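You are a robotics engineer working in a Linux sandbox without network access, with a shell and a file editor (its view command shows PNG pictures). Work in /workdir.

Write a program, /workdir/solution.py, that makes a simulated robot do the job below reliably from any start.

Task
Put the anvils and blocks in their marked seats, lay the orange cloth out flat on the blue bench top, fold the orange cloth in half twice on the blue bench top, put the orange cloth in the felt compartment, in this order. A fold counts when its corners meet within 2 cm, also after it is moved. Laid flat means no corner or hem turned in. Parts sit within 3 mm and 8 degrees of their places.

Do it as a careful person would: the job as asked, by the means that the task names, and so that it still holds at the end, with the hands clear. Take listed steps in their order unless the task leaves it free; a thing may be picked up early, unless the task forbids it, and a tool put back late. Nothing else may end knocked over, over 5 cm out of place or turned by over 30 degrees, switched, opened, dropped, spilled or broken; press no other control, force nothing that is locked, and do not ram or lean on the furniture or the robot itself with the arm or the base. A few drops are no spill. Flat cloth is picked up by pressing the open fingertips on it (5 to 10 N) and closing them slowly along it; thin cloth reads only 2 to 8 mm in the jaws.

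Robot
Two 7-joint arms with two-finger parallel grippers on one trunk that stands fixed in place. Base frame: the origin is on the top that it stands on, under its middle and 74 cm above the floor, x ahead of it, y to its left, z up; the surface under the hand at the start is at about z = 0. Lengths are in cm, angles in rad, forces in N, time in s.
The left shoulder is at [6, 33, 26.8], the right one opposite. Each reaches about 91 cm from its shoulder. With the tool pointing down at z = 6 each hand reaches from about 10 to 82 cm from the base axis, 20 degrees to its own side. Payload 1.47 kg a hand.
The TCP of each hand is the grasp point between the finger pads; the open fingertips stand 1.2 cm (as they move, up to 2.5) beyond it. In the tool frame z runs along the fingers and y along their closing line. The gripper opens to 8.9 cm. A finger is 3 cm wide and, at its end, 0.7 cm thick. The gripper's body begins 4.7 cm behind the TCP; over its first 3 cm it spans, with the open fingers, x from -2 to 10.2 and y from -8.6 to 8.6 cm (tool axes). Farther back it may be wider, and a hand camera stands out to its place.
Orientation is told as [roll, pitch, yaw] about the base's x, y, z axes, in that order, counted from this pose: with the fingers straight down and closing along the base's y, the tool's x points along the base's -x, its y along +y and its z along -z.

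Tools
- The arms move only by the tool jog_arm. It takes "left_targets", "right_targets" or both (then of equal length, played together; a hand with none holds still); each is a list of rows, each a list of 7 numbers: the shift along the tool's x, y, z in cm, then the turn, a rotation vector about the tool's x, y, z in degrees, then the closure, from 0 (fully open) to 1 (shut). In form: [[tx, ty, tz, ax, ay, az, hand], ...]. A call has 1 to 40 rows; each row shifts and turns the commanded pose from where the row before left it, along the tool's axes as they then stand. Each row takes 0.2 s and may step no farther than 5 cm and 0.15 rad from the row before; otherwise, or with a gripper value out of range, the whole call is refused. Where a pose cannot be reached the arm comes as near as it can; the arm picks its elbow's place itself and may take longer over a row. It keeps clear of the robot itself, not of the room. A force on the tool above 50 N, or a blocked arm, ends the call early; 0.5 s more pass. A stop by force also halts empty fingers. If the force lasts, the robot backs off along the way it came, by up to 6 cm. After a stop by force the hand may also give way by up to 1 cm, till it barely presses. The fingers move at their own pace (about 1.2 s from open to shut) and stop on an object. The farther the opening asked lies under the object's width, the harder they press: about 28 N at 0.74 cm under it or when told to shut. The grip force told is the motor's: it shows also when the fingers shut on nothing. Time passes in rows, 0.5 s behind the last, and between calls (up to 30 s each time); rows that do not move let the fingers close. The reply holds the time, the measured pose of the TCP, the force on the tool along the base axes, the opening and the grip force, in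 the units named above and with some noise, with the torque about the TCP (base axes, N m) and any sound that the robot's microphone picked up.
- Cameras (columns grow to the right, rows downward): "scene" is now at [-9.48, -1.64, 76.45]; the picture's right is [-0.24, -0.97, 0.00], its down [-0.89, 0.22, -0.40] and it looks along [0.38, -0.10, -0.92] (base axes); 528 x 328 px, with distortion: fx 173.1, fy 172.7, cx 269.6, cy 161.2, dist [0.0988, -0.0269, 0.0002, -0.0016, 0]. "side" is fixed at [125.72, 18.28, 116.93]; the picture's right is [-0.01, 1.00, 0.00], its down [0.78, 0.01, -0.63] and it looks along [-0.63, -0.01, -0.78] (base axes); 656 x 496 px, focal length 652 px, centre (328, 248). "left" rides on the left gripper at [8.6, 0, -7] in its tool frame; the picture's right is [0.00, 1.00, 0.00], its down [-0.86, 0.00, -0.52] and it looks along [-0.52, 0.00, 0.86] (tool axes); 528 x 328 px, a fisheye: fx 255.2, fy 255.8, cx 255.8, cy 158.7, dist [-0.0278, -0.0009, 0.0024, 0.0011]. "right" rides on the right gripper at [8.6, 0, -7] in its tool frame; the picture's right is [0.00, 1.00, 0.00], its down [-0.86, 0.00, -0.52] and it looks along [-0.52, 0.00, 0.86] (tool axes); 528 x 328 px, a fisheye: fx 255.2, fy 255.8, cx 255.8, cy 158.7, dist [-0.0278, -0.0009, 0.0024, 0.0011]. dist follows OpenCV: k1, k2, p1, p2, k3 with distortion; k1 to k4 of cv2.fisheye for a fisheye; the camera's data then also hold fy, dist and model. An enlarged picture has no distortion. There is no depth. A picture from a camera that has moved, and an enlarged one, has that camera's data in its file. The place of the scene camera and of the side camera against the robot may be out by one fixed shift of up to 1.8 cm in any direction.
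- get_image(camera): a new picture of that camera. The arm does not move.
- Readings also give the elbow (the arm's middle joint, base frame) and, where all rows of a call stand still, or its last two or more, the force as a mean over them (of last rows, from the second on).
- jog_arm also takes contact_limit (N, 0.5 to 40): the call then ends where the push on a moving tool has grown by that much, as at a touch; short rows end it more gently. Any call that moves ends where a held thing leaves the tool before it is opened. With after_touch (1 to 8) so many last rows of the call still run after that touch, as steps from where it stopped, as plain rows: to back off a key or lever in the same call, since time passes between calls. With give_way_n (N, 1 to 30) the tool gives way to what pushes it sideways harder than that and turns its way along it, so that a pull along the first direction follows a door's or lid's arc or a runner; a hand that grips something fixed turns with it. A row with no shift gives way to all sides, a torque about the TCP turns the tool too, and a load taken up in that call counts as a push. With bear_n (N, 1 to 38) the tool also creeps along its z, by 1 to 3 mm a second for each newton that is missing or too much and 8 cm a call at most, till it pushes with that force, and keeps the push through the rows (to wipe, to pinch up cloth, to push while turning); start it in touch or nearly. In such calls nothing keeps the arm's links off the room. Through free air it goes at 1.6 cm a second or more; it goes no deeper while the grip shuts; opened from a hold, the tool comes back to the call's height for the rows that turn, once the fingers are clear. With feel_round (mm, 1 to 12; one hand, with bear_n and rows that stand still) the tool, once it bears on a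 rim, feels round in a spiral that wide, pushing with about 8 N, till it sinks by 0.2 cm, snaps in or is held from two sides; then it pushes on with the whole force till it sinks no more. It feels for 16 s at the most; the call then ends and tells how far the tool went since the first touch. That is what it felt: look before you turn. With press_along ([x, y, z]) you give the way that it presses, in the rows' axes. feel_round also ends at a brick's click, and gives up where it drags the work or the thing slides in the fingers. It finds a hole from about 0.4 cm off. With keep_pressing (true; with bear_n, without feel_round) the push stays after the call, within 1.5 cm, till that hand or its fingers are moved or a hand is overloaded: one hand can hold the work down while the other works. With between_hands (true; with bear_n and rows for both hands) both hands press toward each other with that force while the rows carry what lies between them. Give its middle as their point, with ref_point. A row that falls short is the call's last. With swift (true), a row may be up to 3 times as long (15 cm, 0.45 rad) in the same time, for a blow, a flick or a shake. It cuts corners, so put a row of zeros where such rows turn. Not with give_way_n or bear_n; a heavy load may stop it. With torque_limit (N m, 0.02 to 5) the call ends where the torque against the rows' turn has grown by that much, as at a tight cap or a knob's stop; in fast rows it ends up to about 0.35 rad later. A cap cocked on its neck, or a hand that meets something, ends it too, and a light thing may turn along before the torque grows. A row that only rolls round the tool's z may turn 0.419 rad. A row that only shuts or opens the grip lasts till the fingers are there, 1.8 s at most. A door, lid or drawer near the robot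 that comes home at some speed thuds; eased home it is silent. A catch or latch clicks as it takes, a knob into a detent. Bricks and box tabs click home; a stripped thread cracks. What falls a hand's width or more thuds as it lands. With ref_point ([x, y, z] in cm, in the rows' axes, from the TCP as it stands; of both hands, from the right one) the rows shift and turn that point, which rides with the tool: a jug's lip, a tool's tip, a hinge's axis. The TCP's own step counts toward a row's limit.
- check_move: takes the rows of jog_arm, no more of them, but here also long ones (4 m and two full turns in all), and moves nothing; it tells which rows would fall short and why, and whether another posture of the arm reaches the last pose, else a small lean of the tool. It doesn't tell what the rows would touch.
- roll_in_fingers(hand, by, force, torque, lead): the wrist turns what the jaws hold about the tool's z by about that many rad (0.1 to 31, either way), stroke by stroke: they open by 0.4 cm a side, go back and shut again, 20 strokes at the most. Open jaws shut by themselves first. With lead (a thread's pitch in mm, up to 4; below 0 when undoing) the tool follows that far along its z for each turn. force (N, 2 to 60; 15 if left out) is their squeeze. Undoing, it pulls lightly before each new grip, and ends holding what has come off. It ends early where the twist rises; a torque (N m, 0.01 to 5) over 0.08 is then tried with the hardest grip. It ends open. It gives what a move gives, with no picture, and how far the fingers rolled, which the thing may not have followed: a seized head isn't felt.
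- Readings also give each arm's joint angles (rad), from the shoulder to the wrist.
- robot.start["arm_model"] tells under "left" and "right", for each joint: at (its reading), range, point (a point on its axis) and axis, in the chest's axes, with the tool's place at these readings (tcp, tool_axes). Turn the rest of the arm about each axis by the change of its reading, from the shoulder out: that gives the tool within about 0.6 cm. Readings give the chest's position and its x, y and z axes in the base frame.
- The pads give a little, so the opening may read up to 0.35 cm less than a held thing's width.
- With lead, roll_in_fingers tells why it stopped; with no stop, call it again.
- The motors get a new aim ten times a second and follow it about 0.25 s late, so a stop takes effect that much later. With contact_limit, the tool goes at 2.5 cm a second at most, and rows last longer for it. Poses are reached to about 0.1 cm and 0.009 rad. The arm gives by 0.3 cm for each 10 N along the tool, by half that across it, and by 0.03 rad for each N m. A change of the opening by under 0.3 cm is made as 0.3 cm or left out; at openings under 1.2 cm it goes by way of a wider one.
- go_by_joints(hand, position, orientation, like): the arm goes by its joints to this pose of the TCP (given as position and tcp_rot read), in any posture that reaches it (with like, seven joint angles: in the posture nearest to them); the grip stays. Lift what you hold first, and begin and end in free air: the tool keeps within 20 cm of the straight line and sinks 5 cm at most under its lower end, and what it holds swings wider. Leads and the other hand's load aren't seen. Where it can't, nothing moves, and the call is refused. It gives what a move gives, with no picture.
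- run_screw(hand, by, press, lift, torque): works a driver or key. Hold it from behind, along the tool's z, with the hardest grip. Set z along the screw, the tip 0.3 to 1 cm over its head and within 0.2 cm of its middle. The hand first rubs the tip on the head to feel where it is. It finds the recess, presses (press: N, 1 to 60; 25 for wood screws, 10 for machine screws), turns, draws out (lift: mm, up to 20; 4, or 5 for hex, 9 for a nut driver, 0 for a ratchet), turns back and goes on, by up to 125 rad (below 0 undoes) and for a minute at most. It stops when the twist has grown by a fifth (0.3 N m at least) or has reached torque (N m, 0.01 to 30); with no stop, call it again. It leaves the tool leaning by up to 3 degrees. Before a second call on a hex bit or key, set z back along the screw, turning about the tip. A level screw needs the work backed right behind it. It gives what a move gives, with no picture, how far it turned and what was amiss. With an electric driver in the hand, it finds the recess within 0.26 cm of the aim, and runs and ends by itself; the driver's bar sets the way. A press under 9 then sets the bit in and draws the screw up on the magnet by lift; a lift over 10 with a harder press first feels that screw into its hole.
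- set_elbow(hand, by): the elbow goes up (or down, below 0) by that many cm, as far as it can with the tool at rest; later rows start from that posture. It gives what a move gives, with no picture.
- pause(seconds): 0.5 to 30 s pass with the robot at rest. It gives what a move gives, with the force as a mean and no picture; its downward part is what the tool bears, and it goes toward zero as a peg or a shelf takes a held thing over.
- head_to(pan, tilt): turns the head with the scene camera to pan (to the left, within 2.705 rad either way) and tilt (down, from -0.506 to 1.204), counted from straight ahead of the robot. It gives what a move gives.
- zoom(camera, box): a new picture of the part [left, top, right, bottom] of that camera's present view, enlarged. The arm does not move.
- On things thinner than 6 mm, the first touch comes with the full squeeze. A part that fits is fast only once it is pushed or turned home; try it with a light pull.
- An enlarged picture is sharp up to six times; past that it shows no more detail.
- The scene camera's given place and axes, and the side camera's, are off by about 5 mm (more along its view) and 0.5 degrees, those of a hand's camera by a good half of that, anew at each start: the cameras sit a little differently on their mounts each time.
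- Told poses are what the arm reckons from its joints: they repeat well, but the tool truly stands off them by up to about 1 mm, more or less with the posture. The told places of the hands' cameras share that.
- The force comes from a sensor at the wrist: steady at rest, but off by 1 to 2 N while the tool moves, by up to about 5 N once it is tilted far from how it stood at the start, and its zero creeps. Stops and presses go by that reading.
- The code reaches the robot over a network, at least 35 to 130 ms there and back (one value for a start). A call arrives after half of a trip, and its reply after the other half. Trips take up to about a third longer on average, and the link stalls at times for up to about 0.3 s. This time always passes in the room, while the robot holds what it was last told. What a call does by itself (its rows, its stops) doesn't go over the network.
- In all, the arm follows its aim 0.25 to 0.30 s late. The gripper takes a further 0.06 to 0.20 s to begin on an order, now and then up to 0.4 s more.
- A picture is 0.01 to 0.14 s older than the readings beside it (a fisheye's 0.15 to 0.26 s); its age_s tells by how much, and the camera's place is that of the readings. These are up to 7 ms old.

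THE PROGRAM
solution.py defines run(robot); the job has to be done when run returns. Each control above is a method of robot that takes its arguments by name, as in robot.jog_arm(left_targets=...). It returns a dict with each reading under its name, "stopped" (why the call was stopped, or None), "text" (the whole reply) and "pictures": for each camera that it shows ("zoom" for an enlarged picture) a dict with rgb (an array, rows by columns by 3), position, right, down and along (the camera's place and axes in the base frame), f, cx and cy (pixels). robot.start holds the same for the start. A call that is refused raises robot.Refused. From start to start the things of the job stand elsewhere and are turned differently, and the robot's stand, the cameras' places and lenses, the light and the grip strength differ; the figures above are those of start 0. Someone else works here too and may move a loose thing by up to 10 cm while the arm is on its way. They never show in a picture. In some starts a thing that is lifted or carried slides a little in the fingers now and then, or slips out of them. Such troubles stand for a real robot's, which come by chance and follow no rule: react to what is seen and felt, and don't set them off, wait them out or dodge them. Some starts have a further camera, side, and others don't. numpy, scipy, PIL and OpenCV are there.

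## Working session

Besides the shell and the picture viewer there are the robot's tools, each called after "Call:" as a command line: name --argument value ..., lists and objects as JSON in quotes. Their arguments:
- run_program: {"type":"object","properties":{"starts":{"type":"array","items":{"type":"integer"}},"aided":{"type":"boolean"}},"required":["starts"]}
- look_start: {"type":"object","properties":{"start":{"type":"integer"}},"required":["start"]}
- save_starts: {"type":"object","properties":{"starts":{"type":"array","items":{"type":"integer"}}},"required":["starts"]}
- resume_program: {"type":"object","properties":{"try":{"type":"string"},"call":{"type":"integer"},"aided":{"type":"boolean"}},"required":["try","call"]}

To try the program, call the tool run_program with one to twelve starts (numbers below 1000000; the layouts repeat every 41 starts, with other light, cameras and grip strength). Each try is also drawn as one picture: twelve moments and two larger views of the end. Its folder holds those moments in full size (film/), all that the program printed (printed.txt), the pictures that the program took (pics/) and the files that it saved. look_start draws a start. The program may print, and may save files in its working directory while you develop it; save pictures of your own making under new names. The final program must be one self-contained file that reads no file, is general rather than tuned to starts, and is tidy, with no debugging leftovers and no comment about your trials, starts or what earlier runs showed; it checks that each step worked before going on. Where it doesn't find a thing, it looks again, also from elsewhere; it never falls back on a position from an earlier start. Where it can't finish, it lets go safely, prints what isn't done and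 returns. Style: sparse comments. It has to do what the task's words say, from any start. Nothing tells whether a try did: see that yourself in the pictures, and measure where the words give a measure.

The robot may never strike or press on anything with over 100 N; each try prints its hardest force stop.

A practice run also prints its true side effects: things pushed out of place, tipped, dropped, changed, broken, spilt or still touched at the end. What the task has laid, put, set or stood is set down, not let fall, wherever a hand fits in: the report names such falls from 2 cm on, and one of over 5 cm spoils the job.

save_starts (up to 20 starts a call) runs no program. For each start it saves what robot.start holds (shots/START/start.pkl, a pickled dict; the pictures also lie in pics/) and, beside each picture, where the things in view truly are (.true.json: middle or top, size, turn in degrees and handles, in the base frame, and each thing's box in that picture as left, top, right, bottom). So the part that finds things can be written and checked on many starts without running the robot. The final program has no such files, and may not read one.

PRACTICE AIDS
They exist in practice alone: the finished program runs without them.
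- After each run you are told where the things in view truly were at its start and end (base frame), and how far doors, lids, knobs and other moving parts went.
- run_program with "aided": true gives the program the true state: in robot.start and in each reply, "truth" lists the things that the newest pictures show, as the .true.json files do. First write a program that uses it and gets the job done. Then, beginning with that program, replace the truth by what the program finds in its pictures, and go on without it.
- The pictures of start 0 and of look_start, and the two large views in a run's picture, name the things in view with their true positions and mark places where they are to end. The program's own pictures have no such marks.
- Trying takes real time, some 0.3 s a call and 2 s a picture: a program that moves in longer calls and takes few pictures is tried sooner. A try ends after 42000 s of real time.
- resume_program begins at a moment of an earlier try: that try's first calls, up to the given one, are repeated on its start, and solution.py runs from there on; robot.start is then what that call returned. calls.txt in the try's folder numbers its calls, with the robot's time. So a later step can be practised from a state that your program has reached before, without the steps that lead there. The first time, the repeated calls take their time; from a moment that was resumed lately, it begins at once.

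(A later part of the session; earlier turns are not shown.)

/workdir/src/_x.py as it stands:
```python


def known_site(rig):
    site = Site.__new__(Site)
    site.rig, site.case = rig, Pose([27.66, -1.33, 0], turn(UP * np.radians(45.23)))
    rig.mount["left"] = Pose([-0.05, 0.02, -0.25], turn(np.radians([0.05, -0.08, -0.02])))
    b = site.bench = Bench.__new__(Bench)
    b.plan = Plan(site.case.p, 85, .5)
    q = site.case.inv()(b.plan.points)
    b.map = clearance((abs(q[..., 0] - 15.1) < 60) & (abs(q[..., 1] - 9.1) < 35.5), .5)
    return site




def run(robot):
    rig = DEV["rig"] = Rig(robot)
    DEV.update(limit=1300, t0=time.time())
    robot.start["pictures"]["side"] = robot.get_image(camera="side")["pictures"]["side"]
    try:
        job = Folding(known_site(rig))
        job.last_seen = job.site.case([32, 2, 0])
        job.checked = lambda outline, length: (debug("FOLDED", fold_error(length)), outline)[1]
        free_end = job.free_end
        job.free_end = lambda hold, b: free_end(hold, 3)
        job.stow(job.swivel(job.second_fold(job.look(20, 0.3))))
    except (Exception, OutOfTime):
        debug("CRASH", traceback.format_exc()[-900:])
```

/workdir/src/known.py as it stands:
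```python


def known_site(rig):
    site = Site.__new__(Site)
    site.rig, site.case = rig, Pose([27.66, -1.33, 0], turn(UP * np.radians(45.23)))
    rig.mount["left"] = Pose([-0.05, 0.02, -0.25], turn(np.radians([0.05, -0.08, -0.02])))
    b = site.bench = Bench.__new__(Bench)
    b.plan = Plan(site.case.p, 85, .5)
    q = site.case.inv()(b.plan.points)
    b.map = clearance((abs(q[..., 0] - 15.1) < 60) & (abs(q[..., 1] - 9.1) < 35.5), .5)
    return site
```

View /workdir/pics/m.png

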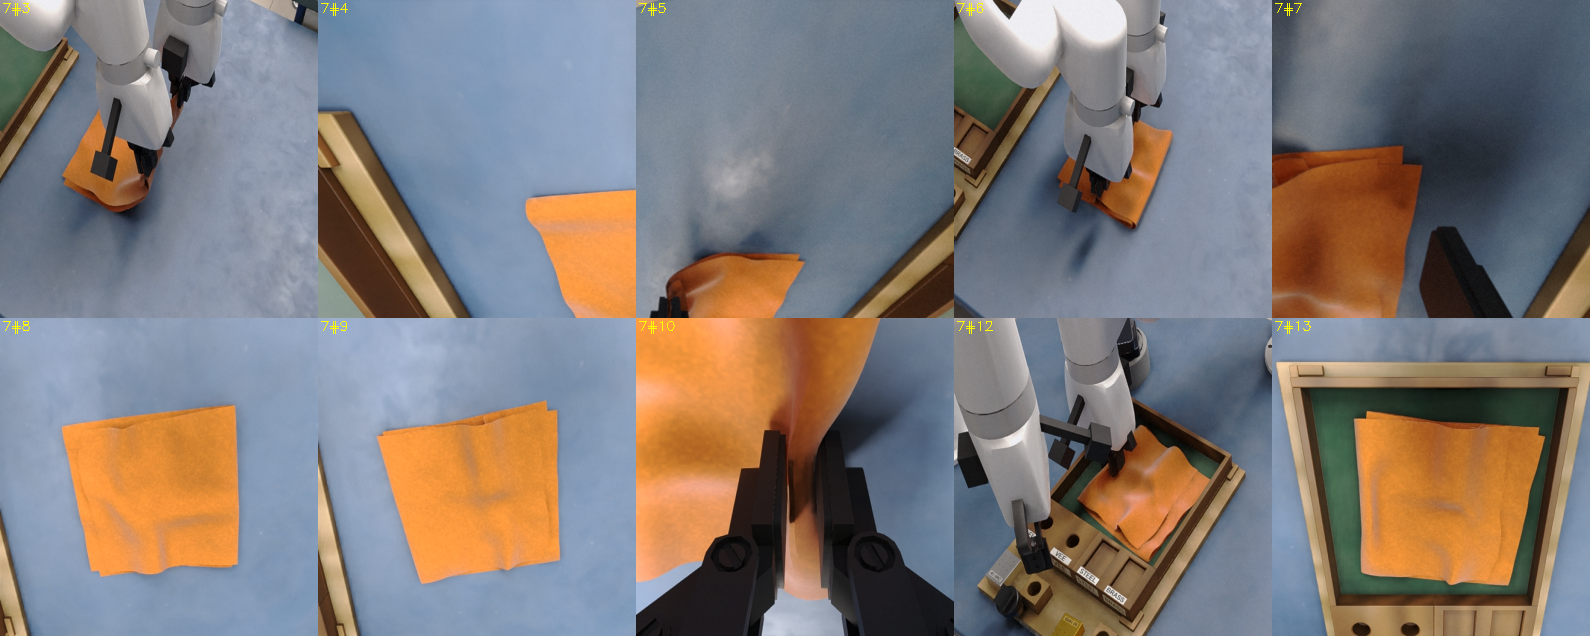

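```bash
cd /workdir; grep -n "def gripper_solids" -A22 src/shapes.py; grep -n "class Bench" -A32 src/survey.py; grep -h -e "ACT: st" -e STOWED -e "peek" -e "look:" runs/025_start10/log.txt | sed -n '/#31 /,/STOWED/p' | cut -c1-250; python - <<'E'
import cv2,pickle,json,numpy as np
a=cv2.imread('/workdir/shots/7/pics/000_side.png') 
import glob
print(glob.glob('/workdir/shots/7/pics/*'))
b=pickle.load(open('/workdir/runs/025_start4/d031_look.pkl','rb'))['view']['rgb'][...,::-1]
a=cv2.imread(glob.glob('/workdir/shots/7/pics/*side.png')[0])
cv2.imwrite('/workdir/pics/m.png',np.hstack([a,cv2.resize(b,(496,496))]))
for t in json.load(open(glob.glob('/workdir/shots/7/pics/*side.true.json')[0])):
    if 'bench' in str(t): print(t)
E
```

```text
147:def gripper_solids(width):
148-    """The fingers, their links and the hand's body, in the tool frame."""
149-    tip, solids = tip_reach(width), []
150-    for side in (1, -1):
151-        solids += [Solid([1.55, 0.36, 1.0], [0, side * (width / 2 + 0.36), tip - 1.0]),
152-                   Solid([1.55, 0.6, 2.3], [0, side * (width / 2 + 0.6), tip - 3.9]),
153-                   Solid([1.7, 1.7, 2.0], [0, side * (width / 2 + 2.2), tip - 6.3])]
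154-    return solids + [Solid([3.8, 5.5, 5.0], [0, 0, -12.5]), Solid([4.5, 4.5, 8.0], [0, 0, -22], True)]
155-
156-
157-def gripper_points(width):
158-    """Points on the skin of the hand and of its camera, in the tool frame."""
159-    grid = np.stack(np.meshgrid(*[np.linspace(-1, 1, 5)] * 3), -1).reshape(-1, 3)
160-    grid = grid[np.abs(grid).max(1) == 1]
161-    camera = [Solid([2.0, 2.5, 2.4], [8.4, 0, -7.8]), Solid([3.0, 2.5, 1.5], [6.0, 0, -11.0])]
162-    return np.vstack([s.pose(grid * s.half) for s in gripper_solids(width) + camera])
163-
164-
165-def gap(solids, points):
166-    """The least distance of the points from the solids and from the bench top."""
167-    low = points[points[:, 2] < max(9, points[:, 2].min() + 0.1)]
168-    return min([low[:, 2].min()] + [s.distance(low).min() for s in solids])
34:class Bench:
35-    """The blue top as far as the views show it, with the case and the cloth on it but without the robot's feet."""
36-
37-    def __init__(self, views, case):
38-        self.plan = plan = Plan(case.p, 85, 0.5)
39-        top, seen = 0, 0
40-        for view in views:
41-            hue, saturation, _ = colours(view.rgb)
42-            blue = (hue > 185) & (hue < 245) & (saturation > 0.11)
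43-            painted, covered = plan.paint(view, blue | (is_orange(view.rgb) & (saturation > 0.45)))
44-            weight = (view.f[0] / norm(plan.points - view.pose.p)) ** 2
45-            top, seen = top + painted * weight, seen + covered * weight
46-        board = BOARD.placed(case).distance(plan.points) < 2.5
47-        pieces = ndimage.label(ndimage.binary_opening((top > 0.5 * seen) | board, iterations=2))[0]
48-        top = pieces == np.bincount(pieces[board]).argmax()
49-        self.map = clearance(clearance(top, plan.cell) > -4, plan.cell) - 4
50-
51-    def depth(self, points):
52-        return sample(self.map, self.plan.cells(points))
53-
54-
55-def part_evidence(view, case, bench):
56-    """The pixels that are grey, black or yellow, unlike the bench, the wood and the felt."""
57-    hue, saturation, value = colours(view.rgb)
58-    red, green, blue = np.moveaxis(blur(view.rgb, 0.8) + 6, -1, 0)
59-    warmth = (red - blue) / (red + blue)
60-    pixels = pixel_grid(view.size)
61-    on_top = case.inv()(view.on_level(pixels, CASE_TOP))
62-    label = (np.abs(on_top[..., 1] - LABELS[0, 1]) < 0.65) & (np.abs(on_top[..., 0]) < 10.2)
63-    ground = view.on_level(pixels, 0)
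64-    on_bench = bench.depth(ground) > 0.5
65-    if on_bench.mean() < 0.02:
66-        return np.zeros(view.rgb.shape, np.float32)
[275 2615] look: #31 219.01 [[16.0, 14.0, 14.7, 13.6], [0.3, 0.4, 0.2, 0.3], [1.7, 1.4, 1.8, 1.7]] ([[32.6, -5.7, 1.9], [28.1, -2.9, 1.5], [33.8, -6.6, 0.1], [33.1, -6.3, 0.4]], 2.1, 0.24)
[275 2615] ACT: st
[290 2785] peek: #33 [0.29] ([[30.6, -3.6, 1.8], [26.0, -1.7, 1.7], [32.2, -4.6, 0.1], [31.6, -4.2, 0.4]], 5.0, 0.21)
[295 2869] peek: #34 [0.29] ([[4.3, -2.8, 3.7], [-0.2, -0.9, 2.8], [7.8, -3.3, 1.9], [7.0, -3.1, 2.0]], 6.5, 0.22)
[304 2927] look: #35 228.61 [[14.5, 15.0, 15.4, 14.6], [0.7, 0.6, 0.3, 0.5], [1.9, 1.7, 1.7, 1.7]] ([[4.4, -2.7, 3.8], [-0.0, -1.1, 2.8], [7.8, -3.3, 1.9], [7.1, -3.0, 2.0]], 4.2, 0.24)
[304 2927] STOWED: [8.41 9.59 1.8 ] ('ERR', 8.2)
['/workdir/shots/7/pics/000_scene.png', '/workdir/shots/7/pics/000_left.json', '/workdir/shots/7/pics/000_left.png', '/workdir/shots/7/pics/000_side.true.json', '/workdir/shots/7/pics/000_scene.json', '/workdir/shots/7/pics/000_scene.true.json', '/workdir/shots/7/pics/000_right.true.json', '/workdir/shots/7/pics/000_right.png', '/workdir/shots/7/pics/000_left.true.json', '/workdir/shots/7/pics/000_side.json', '/workdir/shots/7/pics/000_right.json', '/workdir/shots/7/pics/000_side.png']
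```

View /workdir/pics/m.png

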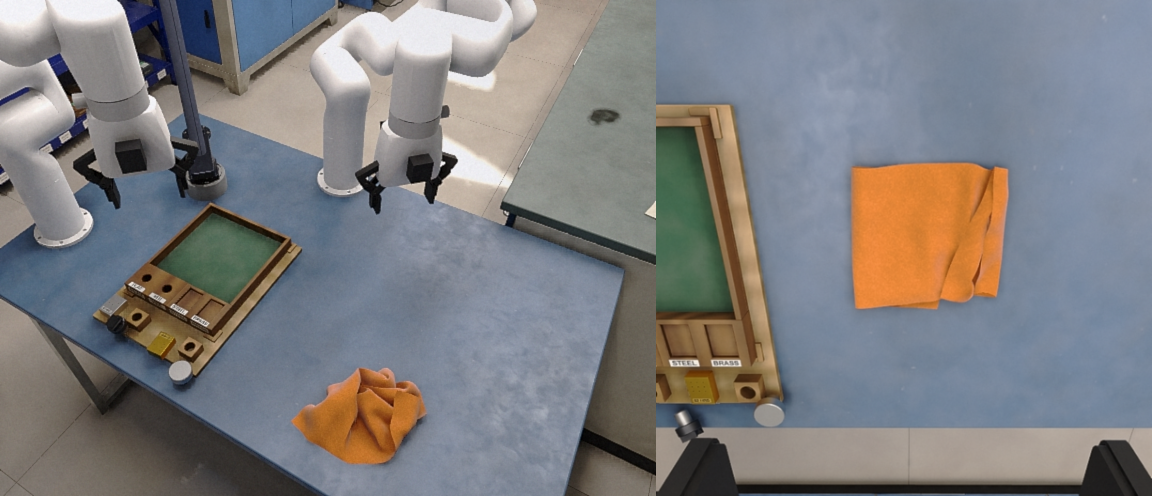

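```bash
cd /workdir; ls; wc -l src/*; cat build.sh bx.sh
```

```text
__pycache__
a.txt
b.txt
build.sh
bx.sh
cal.pkl
dev.py
helds.py
looks.py
mock.py
mock4.py
mock5.py
mont.py
pics
pin.py
queue.txt
runs
seq.py
shots
solution.py
src
start0
t1.py
t10.py
t11.py
t12.py
t13.py
t2.py
t3.py
t4.py
t5.py
t6.py
t7.py
t8.py
t9.py
tab.py
tops.py
truths.py
    28 src/_x.py
   302 src/base.py
   650 src/cloth.py
   249 src/cloth_v1.txt
   443 src/cloth_v2.txt
   654 src/cloth_v3.txt
    98 src/devhooks.py
    44 src/exp1.py
    21 src/exp2.py
    17 src/exp3.py
   132 src/exp4.py
    59 src/exp5.py
    50 src/exp6.py
    23 src/exp7.py
    49 src/exp8.py
    15 src/exp9.py
    13 src/known.py
   321 src/parts.py
    16 src/run_cloth.py
    10 src/run_parts.py
    25 src/run_res.py
   168 src/shapes.py
   269 src/survey.py
   181 src/vision.py
  3837 total
#!/bin/bash
# usage: build.sh main-file [more modules]
cd /workdir/src
m=$1
C=""; [ -f cloth.py ] && C=cloth.py
cat base.py shapes.py vision.py survey.py parts.py $C devhooks.py $m.py > ../solution.py
python -m pyflakes ../solution.py 2>/dev/null || python -m py_compile ../solution.py
#!/bin/bash
cd /workdir; cat src/known.py src/$1.py > src/_x.py; ./build.sh _x
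```

```bash
cd /workdir; cat src/base.py
```

```text
from itertools import combinations, product

import cv2
import numpy as np
from scipy import ndimage
from scipy.optimize import least_squares
from scipy.spatial.transform import Rotation

HANDS = ("left", "right")
OTHER = {"left": "right", "right": "left"}
SIDE = {"left": 1, "right": -1}
UP = np.array([0.0, 0.0, 1.0])
TOOL_DOWN = np.diag([-1.0, 1.0, -1.0])
CAMERA_AT = np.array([8.6, 0.0, -7.0])
CAMERA_TILT = np.radians(31.1)
FULL_OPEN = 8.9


class Trouble(Exception):
    """A step did not work out."""


def unit(v):
    v = np.asarray(v, float)
    return v / np.maximum(np.linalg.norm(v, axis=-1, keepdims=True), 1e-12)


def norm(v):
    return np.linalg.norm(v, axis=-1)


def turn(rotvec):
    return Rotation.from_rotvec(rotvec).as_matrix()


def rotvec(R):
    return Rotation.from_matrix(R).as_rotvec()


def heading(v):
    return np.arctan2(v[1], v[0])


def level(angle):
    return np.array([np.cos(angle), np.sin(angle), 0.0])


def wrap(angle):
    return (angle + np.pi) % (2 * np.pi) - np.pi


def at_height(p, z):
    return np.array([p[0], p[1], z], float)


class Pose:
    def __init__(self, p=(0, 0, 0), R=np.eye(3)):
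        self.p, self.R = np.array(p, float), np.array(R, float)

    def __call__(self, points):
        return np.asarray(points, float) @ self.R.T + self.p

    def __matmul__(self, other):
        return Pose(self(other.p), self.R @ other.R)

    def inv(self):
        return Pose(-self.R.T @ self.p, self.R.T)

    def shifted(self, by):
        return Pose(self.p + by, self.R)


def tip_reach(width):
    """How far the fingertips stand beyond the TCP; they swing on 5.5 cm links."""
    return np.sqrt(5.5 ** 2 - (3.55 - (FULL_OPEN - width) / 2) ** 2) - 3.0


def tool_axes(yaw, lean=(0, 0, 0)):
    """Tool turned by yaw, with its fingers leaning from straight down toward the level vector lean (rad)."""
    return turn(np.cross(lean, UP)) @ turn(UP * yaw) @ TOOL_DOWN


def tool_yaw(R):
    return np.arctan2(-R[1, 0] - R[0, 1], R[1, 1] - R[0, 0])


def tool_lean(R):
    return unit(at_height(R[:, 2], 0)) * (np.pi - tilt_of(R))


def tilt_of(R):
    return np.arccos(np.clip(R[2, 2], -1, 1))


class View:
    """A picture with its camera."""

    def __init__(self, picture, mount=Pose(), fingers=()):
        self.rgb, self.fingers, self.tone = picture["rgb"], fingers, None
        axes = np.array([picture["right"], picture["down"], picture["along"]], float).T
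        self.told = Pose(picture["position"], Rotation.from_matrix(axes).as_matrix())
        self.pose = self.told @ mount
        self.f = np.array([picture["f"], picture.get("fy", picture["f"])], float)
        self.centre = np.array([picture["cx"], picture["cy"]], float)
        self.size = np.array(self.rgb.shape[1::-1])
        self.lens = None
        if picture.get("model"):
            k = picture["dist"]
            if picture["model"] == "fisheye":
                a = np.linspace(0, 1.5, 400)
                self.lens = np.tan(a), a * (1 + k[0] * a ** 2 + k[1] * a ** 4 + k[2] * a ** 6 + k[3] * a ** 8)
            else:
                r = np.linspace(0, 1.9, 400)
                self.lens = r, np.maximum.accumulate(r * (1 + k[0] * r ** 2 + k[1] * r ** 4 + k[4] * r ** 6))

    def project(self, points):
        q = (np.asarray(points, float) - self.pose.p) @ self.pose.R
        xy = q[..., :2] / np.maximum(q[..., 2:], 1e-3)
        if self.lens:
            r = np.maximum(norm(xy), 1e-9)
            xy = xy * (np.interp(r, *self.lens, right=50) / r)[..., None]
        return xy * self.f + self.centre

    def rays(self, pixels):
        xy = (np.asarray(pixels, float) - self.centre) / self.f
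        if self.lens:
            r = np.maximum(norm(xy), 1e-9)
            xy = xy * (np.interp(r, *self.lens[::-1]) / r)[..., None]
        return unit(np.concatenate([xy, np.ones_like(xy[..., :1])], -1) @ self.pose.R.T)

    def on_level(self, pixels, z):
        d = self.rays(pixels)
        return self.pose.p + d * (z - self.pose.p[2]) / np.minimum(d[..., 2:], -1e-3)

    def inside(self, pixels, margin=0):
        return np.all((pixels >= margin) & (pixels <= self.size - 1 - margin), -1)


class Rig:
    """The two arms and their cameras, moved by poses in the base frame."""

    def __init__(self, robot):
        self.robot = robot
        self.state = dict(robot.start)
        self.opening = {h: self.width(h) if self.state[h + "_finger_force"] < 5 else 0.0 for h in HANDS}
        self.mount = {h: Pose() for h in (*HANDS, "scene", "side")}
        self.shoulder = {"left": np.array([6, 33, 26.8]), "right": np.array([6, -33, 26.8])}
        self.lens = {}

    def note(self, reply):
        self.state.update(reply)
        return reply

    def pose(self, hand):
        R = Rotation.from_euler("xyz", self.state[hand + "_tcp_rot"]).as_matrix() @ TOOL_DOWN
        return Pose(self.state[hand + "_position"], R)

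    def width(self, hand):
        return self.state[hand + "_width"]

    def force(self, hand):
        return np.array(self.state[hand + "_ft_force"], float)

    def fingers(self):
        return [solid.placed(self.pose(h)) for h in HANDS for solid in gripper_solids(self.width(h))]

    def last_joint(self, hand):
        return self.state[hand + "_joint angles"][6] * SIDE[hand]

    def wrist_turn(self, hand, pose):
        """The tool's yaw counted from the middle of the last joint's range."""
        return wrap(tool_yaw(pose.R) - heading(pose([0, 0, -25]) - self.shoulder[hand]) - np.pi)

    def path(self, hand, goals, step, swing, counts=None):
        """Poses from the present one through the goals, never turning the wrist through its stop."""
        start = self.pose(hand)
        twist = self.last_joint(hand) + wrap(self.wrist_turn(hand, start) - self.last_joint(hand))
        legs = []
        for i, goal in enumerate(goals):
            yaw0, lean0, lean1 = tool_yaw(start.R), tool_lean(start.R), tool_lean(goal.R)
            spin = wrap(tool_yaw(goal.R) - yaw0)
            change = self.wrist_turn(hand, goal) - twist
            if abs(spin) > 0.3 or norm(goal.p - start.p) > 15:
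                spin = change + wrap(spin - change)
            twist += spin + wrap(change - spin)
            n = counts[i] if counts else int(max(1, np.ceil(norm(goal.p - start.p) / step),
                                                 np.ceil(np.hypot(spin, 1.3 * norm(lean1 - lean0)) / swing)))
            legs.append([Pose(start.p + (goal.p - start.p) * s, tool_axes(yaw0 + spin * s, lean0 + (lean1 - lean0) * s))
                         for s in np.arange(1, n + 1) / n])
            start = goal
        return legs

    def rows(self, start, poses, openings):
        out = []
        for pose, opening in zip(poses, openings):
            step = start.inv() @ pose
            closure = float(np.clip(1 - opening / FULL_OPEN, 0, 1))
            out.append([*step.p.tolist(), *np.degrees(rotvec(step.R)).tolist(), closure])
            start = pose
        return out

    def jog(self, rows, **options):
        for i in range(0, len(next(iter(rows.values()))), 40):
            reply = self.note(self.robot.jog_arm(**{h + "_targets": r[i:i + 40] for h, r in rows.items()}, **options))
            debug("jog", {h: self.pose(h).p for h in rows}, (reply["stopped"] or "")[:90], [l[:300] for l in reply["text"].split("\n") if "out of reach" in l] or "")
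            if reply["stopped"] or "out of reach" in reply["text"]:
                return False
        return True

    def move(self, goals, opening=None, step=4.0, swing=0.125, rest=0, **options):
        """Take each hand in goals through its poses, together; tells whether they came through."""
        goals = {h: [g] if isinstance(g, Pose) else list(g) for h, g in goals.items()}
        counts = np.max([[len(leg) for leg in self.path(h, g, step, swing)] for h, g in goals.items()], 0).tolist()
        rows = {}
        for h, g in goals.items():
            poses = sum(self.path(h, g, step, swing, counts), []) + g[-1:] * rest
            self.opening[h] = self.opening[h] if opening is None else opening
            rows[h] = self.rows(self.pose(h), poses, [self.opening[h]] * len(poses))
        return self.jog(rows, **options)

    def stroke(self, shifts, openings, **options):
        """Shift the hands from where they were last sent, a row for each shift, so that a push is kept up."""
        rows = {}
        for h, way in shifts.items():
            rows[h] = self.rows(self.pose(h), [self.pose(h).shifted(by) for by in way], openings)
            self.opening[h] = openings[-1]
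        return self.jog(rows, **options)

    def route(self, hand, goal, height=16.0):
        """Up, across and down to the goal."""
        ends = self.pose(hand), goal
        return [Pose(at_height(end.p, max(end.p[2], height)), end.R) for end in ends] + [goal]

    def travel(self, hand, goal, opening=None):
        if self.move({hand: self.route(hand, goal)}, opening, rest=2):
            return
        if not self.state["stopped"]:
            self.unbend(hand)
        if not self.move({hand: self.route(hand, goal, 22)}, opening, rest=2):
            raise Trouble(f"the {hand} hand was stopped on its way")

    def unbend(self, hand):
        """Bring an arm that has run out of reach back to an easy posture."""
        out = at_height(self.pose(hand).p - self.shoulder[hand], 0)
        place = self.shoulder[hand] + unit(out) * np.clip(norm(out) - 10, 30, 50)
        try:
            self.note(self.robot.go_by_joints(hand=hand, position=place.tolist(), orientation=[0, 0, float(wrap(heading(out) + np.pi))],
                                              like=list(self.robot.start[hand + "_joint angles"])))
            debug("unbent", self.state["text"][:300])
        except self.robot.Refused as refusal:
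            print(refusal)

    def park(self, hand):
        outward = 0.7 * SIDE[hand]
        place = self.shoulder[hand] + 30 * level(outward) + 2 * UP
        if norm(self.pose(hand).p - place) > 3:
            self.travel(hand, Pose(place, tool_axes(outward + np.pi + np.clip(self.last_joint(hand), -2.4, 2.4))))

    def reaches(self, hand, goals):
        poses = sum(self.path(hand, goals, 12.0, 0.5), [])
        try:
            reply = self.robot.check_move(**{hand + "_targets": self.rows(self.pose(hand), poses, [4.0] * len(poses))})
        except self.robot.Refused as refusal:
            debug("refused", str(refusal))
            return False
        debug("check", reply["text"][:300])
        return "fall short" not in reply["text"]

    def grip(self, hand, opening, rows=1, rest=0):
        openings = np.linspace(self.opening[hand], opening, rows + 1)[1:].tolist() + [opening] * rest
        return self.stroke({hand: np.zeros((len(openings), 3))}, openings)

    def picture(self, camera):
        picture = self.note(self.robot.get_image(camera=camera))["pictures"][camera]
        view = View(picture, self.mount[camera], self.fingers())
        if camera in HANDS:
            self.lens[camera] = View(picture)
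            self.lens[camera].pose = self.pose(camera).inv() @ view.told
        return view

    def close_up(self, hand, point, radius):
        """An enlarged picture of a ball round the point."""
        if hand not in self.lens:
            self.picture(hand)
        lens = self.lens[hand]
        q = self.pose(hand).inv()(point)
        half = min(lens.f[0] * np.arctan(radius / norm(q - lens.pose.p)), lens.size[1] / 2 - 1)
        middle = np.clip(lens.project(q), half, lens.size - 1 - half)
        box = np.round([*(middle - half), *(middle + half)]).astype(int).tolist()
        picture = self.note(self.robot.zoom(camera=hand, box=box))["pictures"]["zoom"]
        return View(picture, self.mount[hand], self.fingers())


def camera_pose(target, distance, yaw, slant=0.0):
    """Tool pose whose camera looks at target, heading yaw, slant rad up from straight down."""
    R = tool_axes(yaw, level(yaw) * (slant - CAMERA_TILT))
    sight = level(yaw) * np.sin(slant) - UP * np.cos(slant)
    return Pose(np.asarray(target) - sight * distance - R @ CAMERA_AT, R)


def tips_at(point, R, width=0.0):
    return Pose(np.asarray(point) - R[:, 2] * tip_reach(width), R)
```

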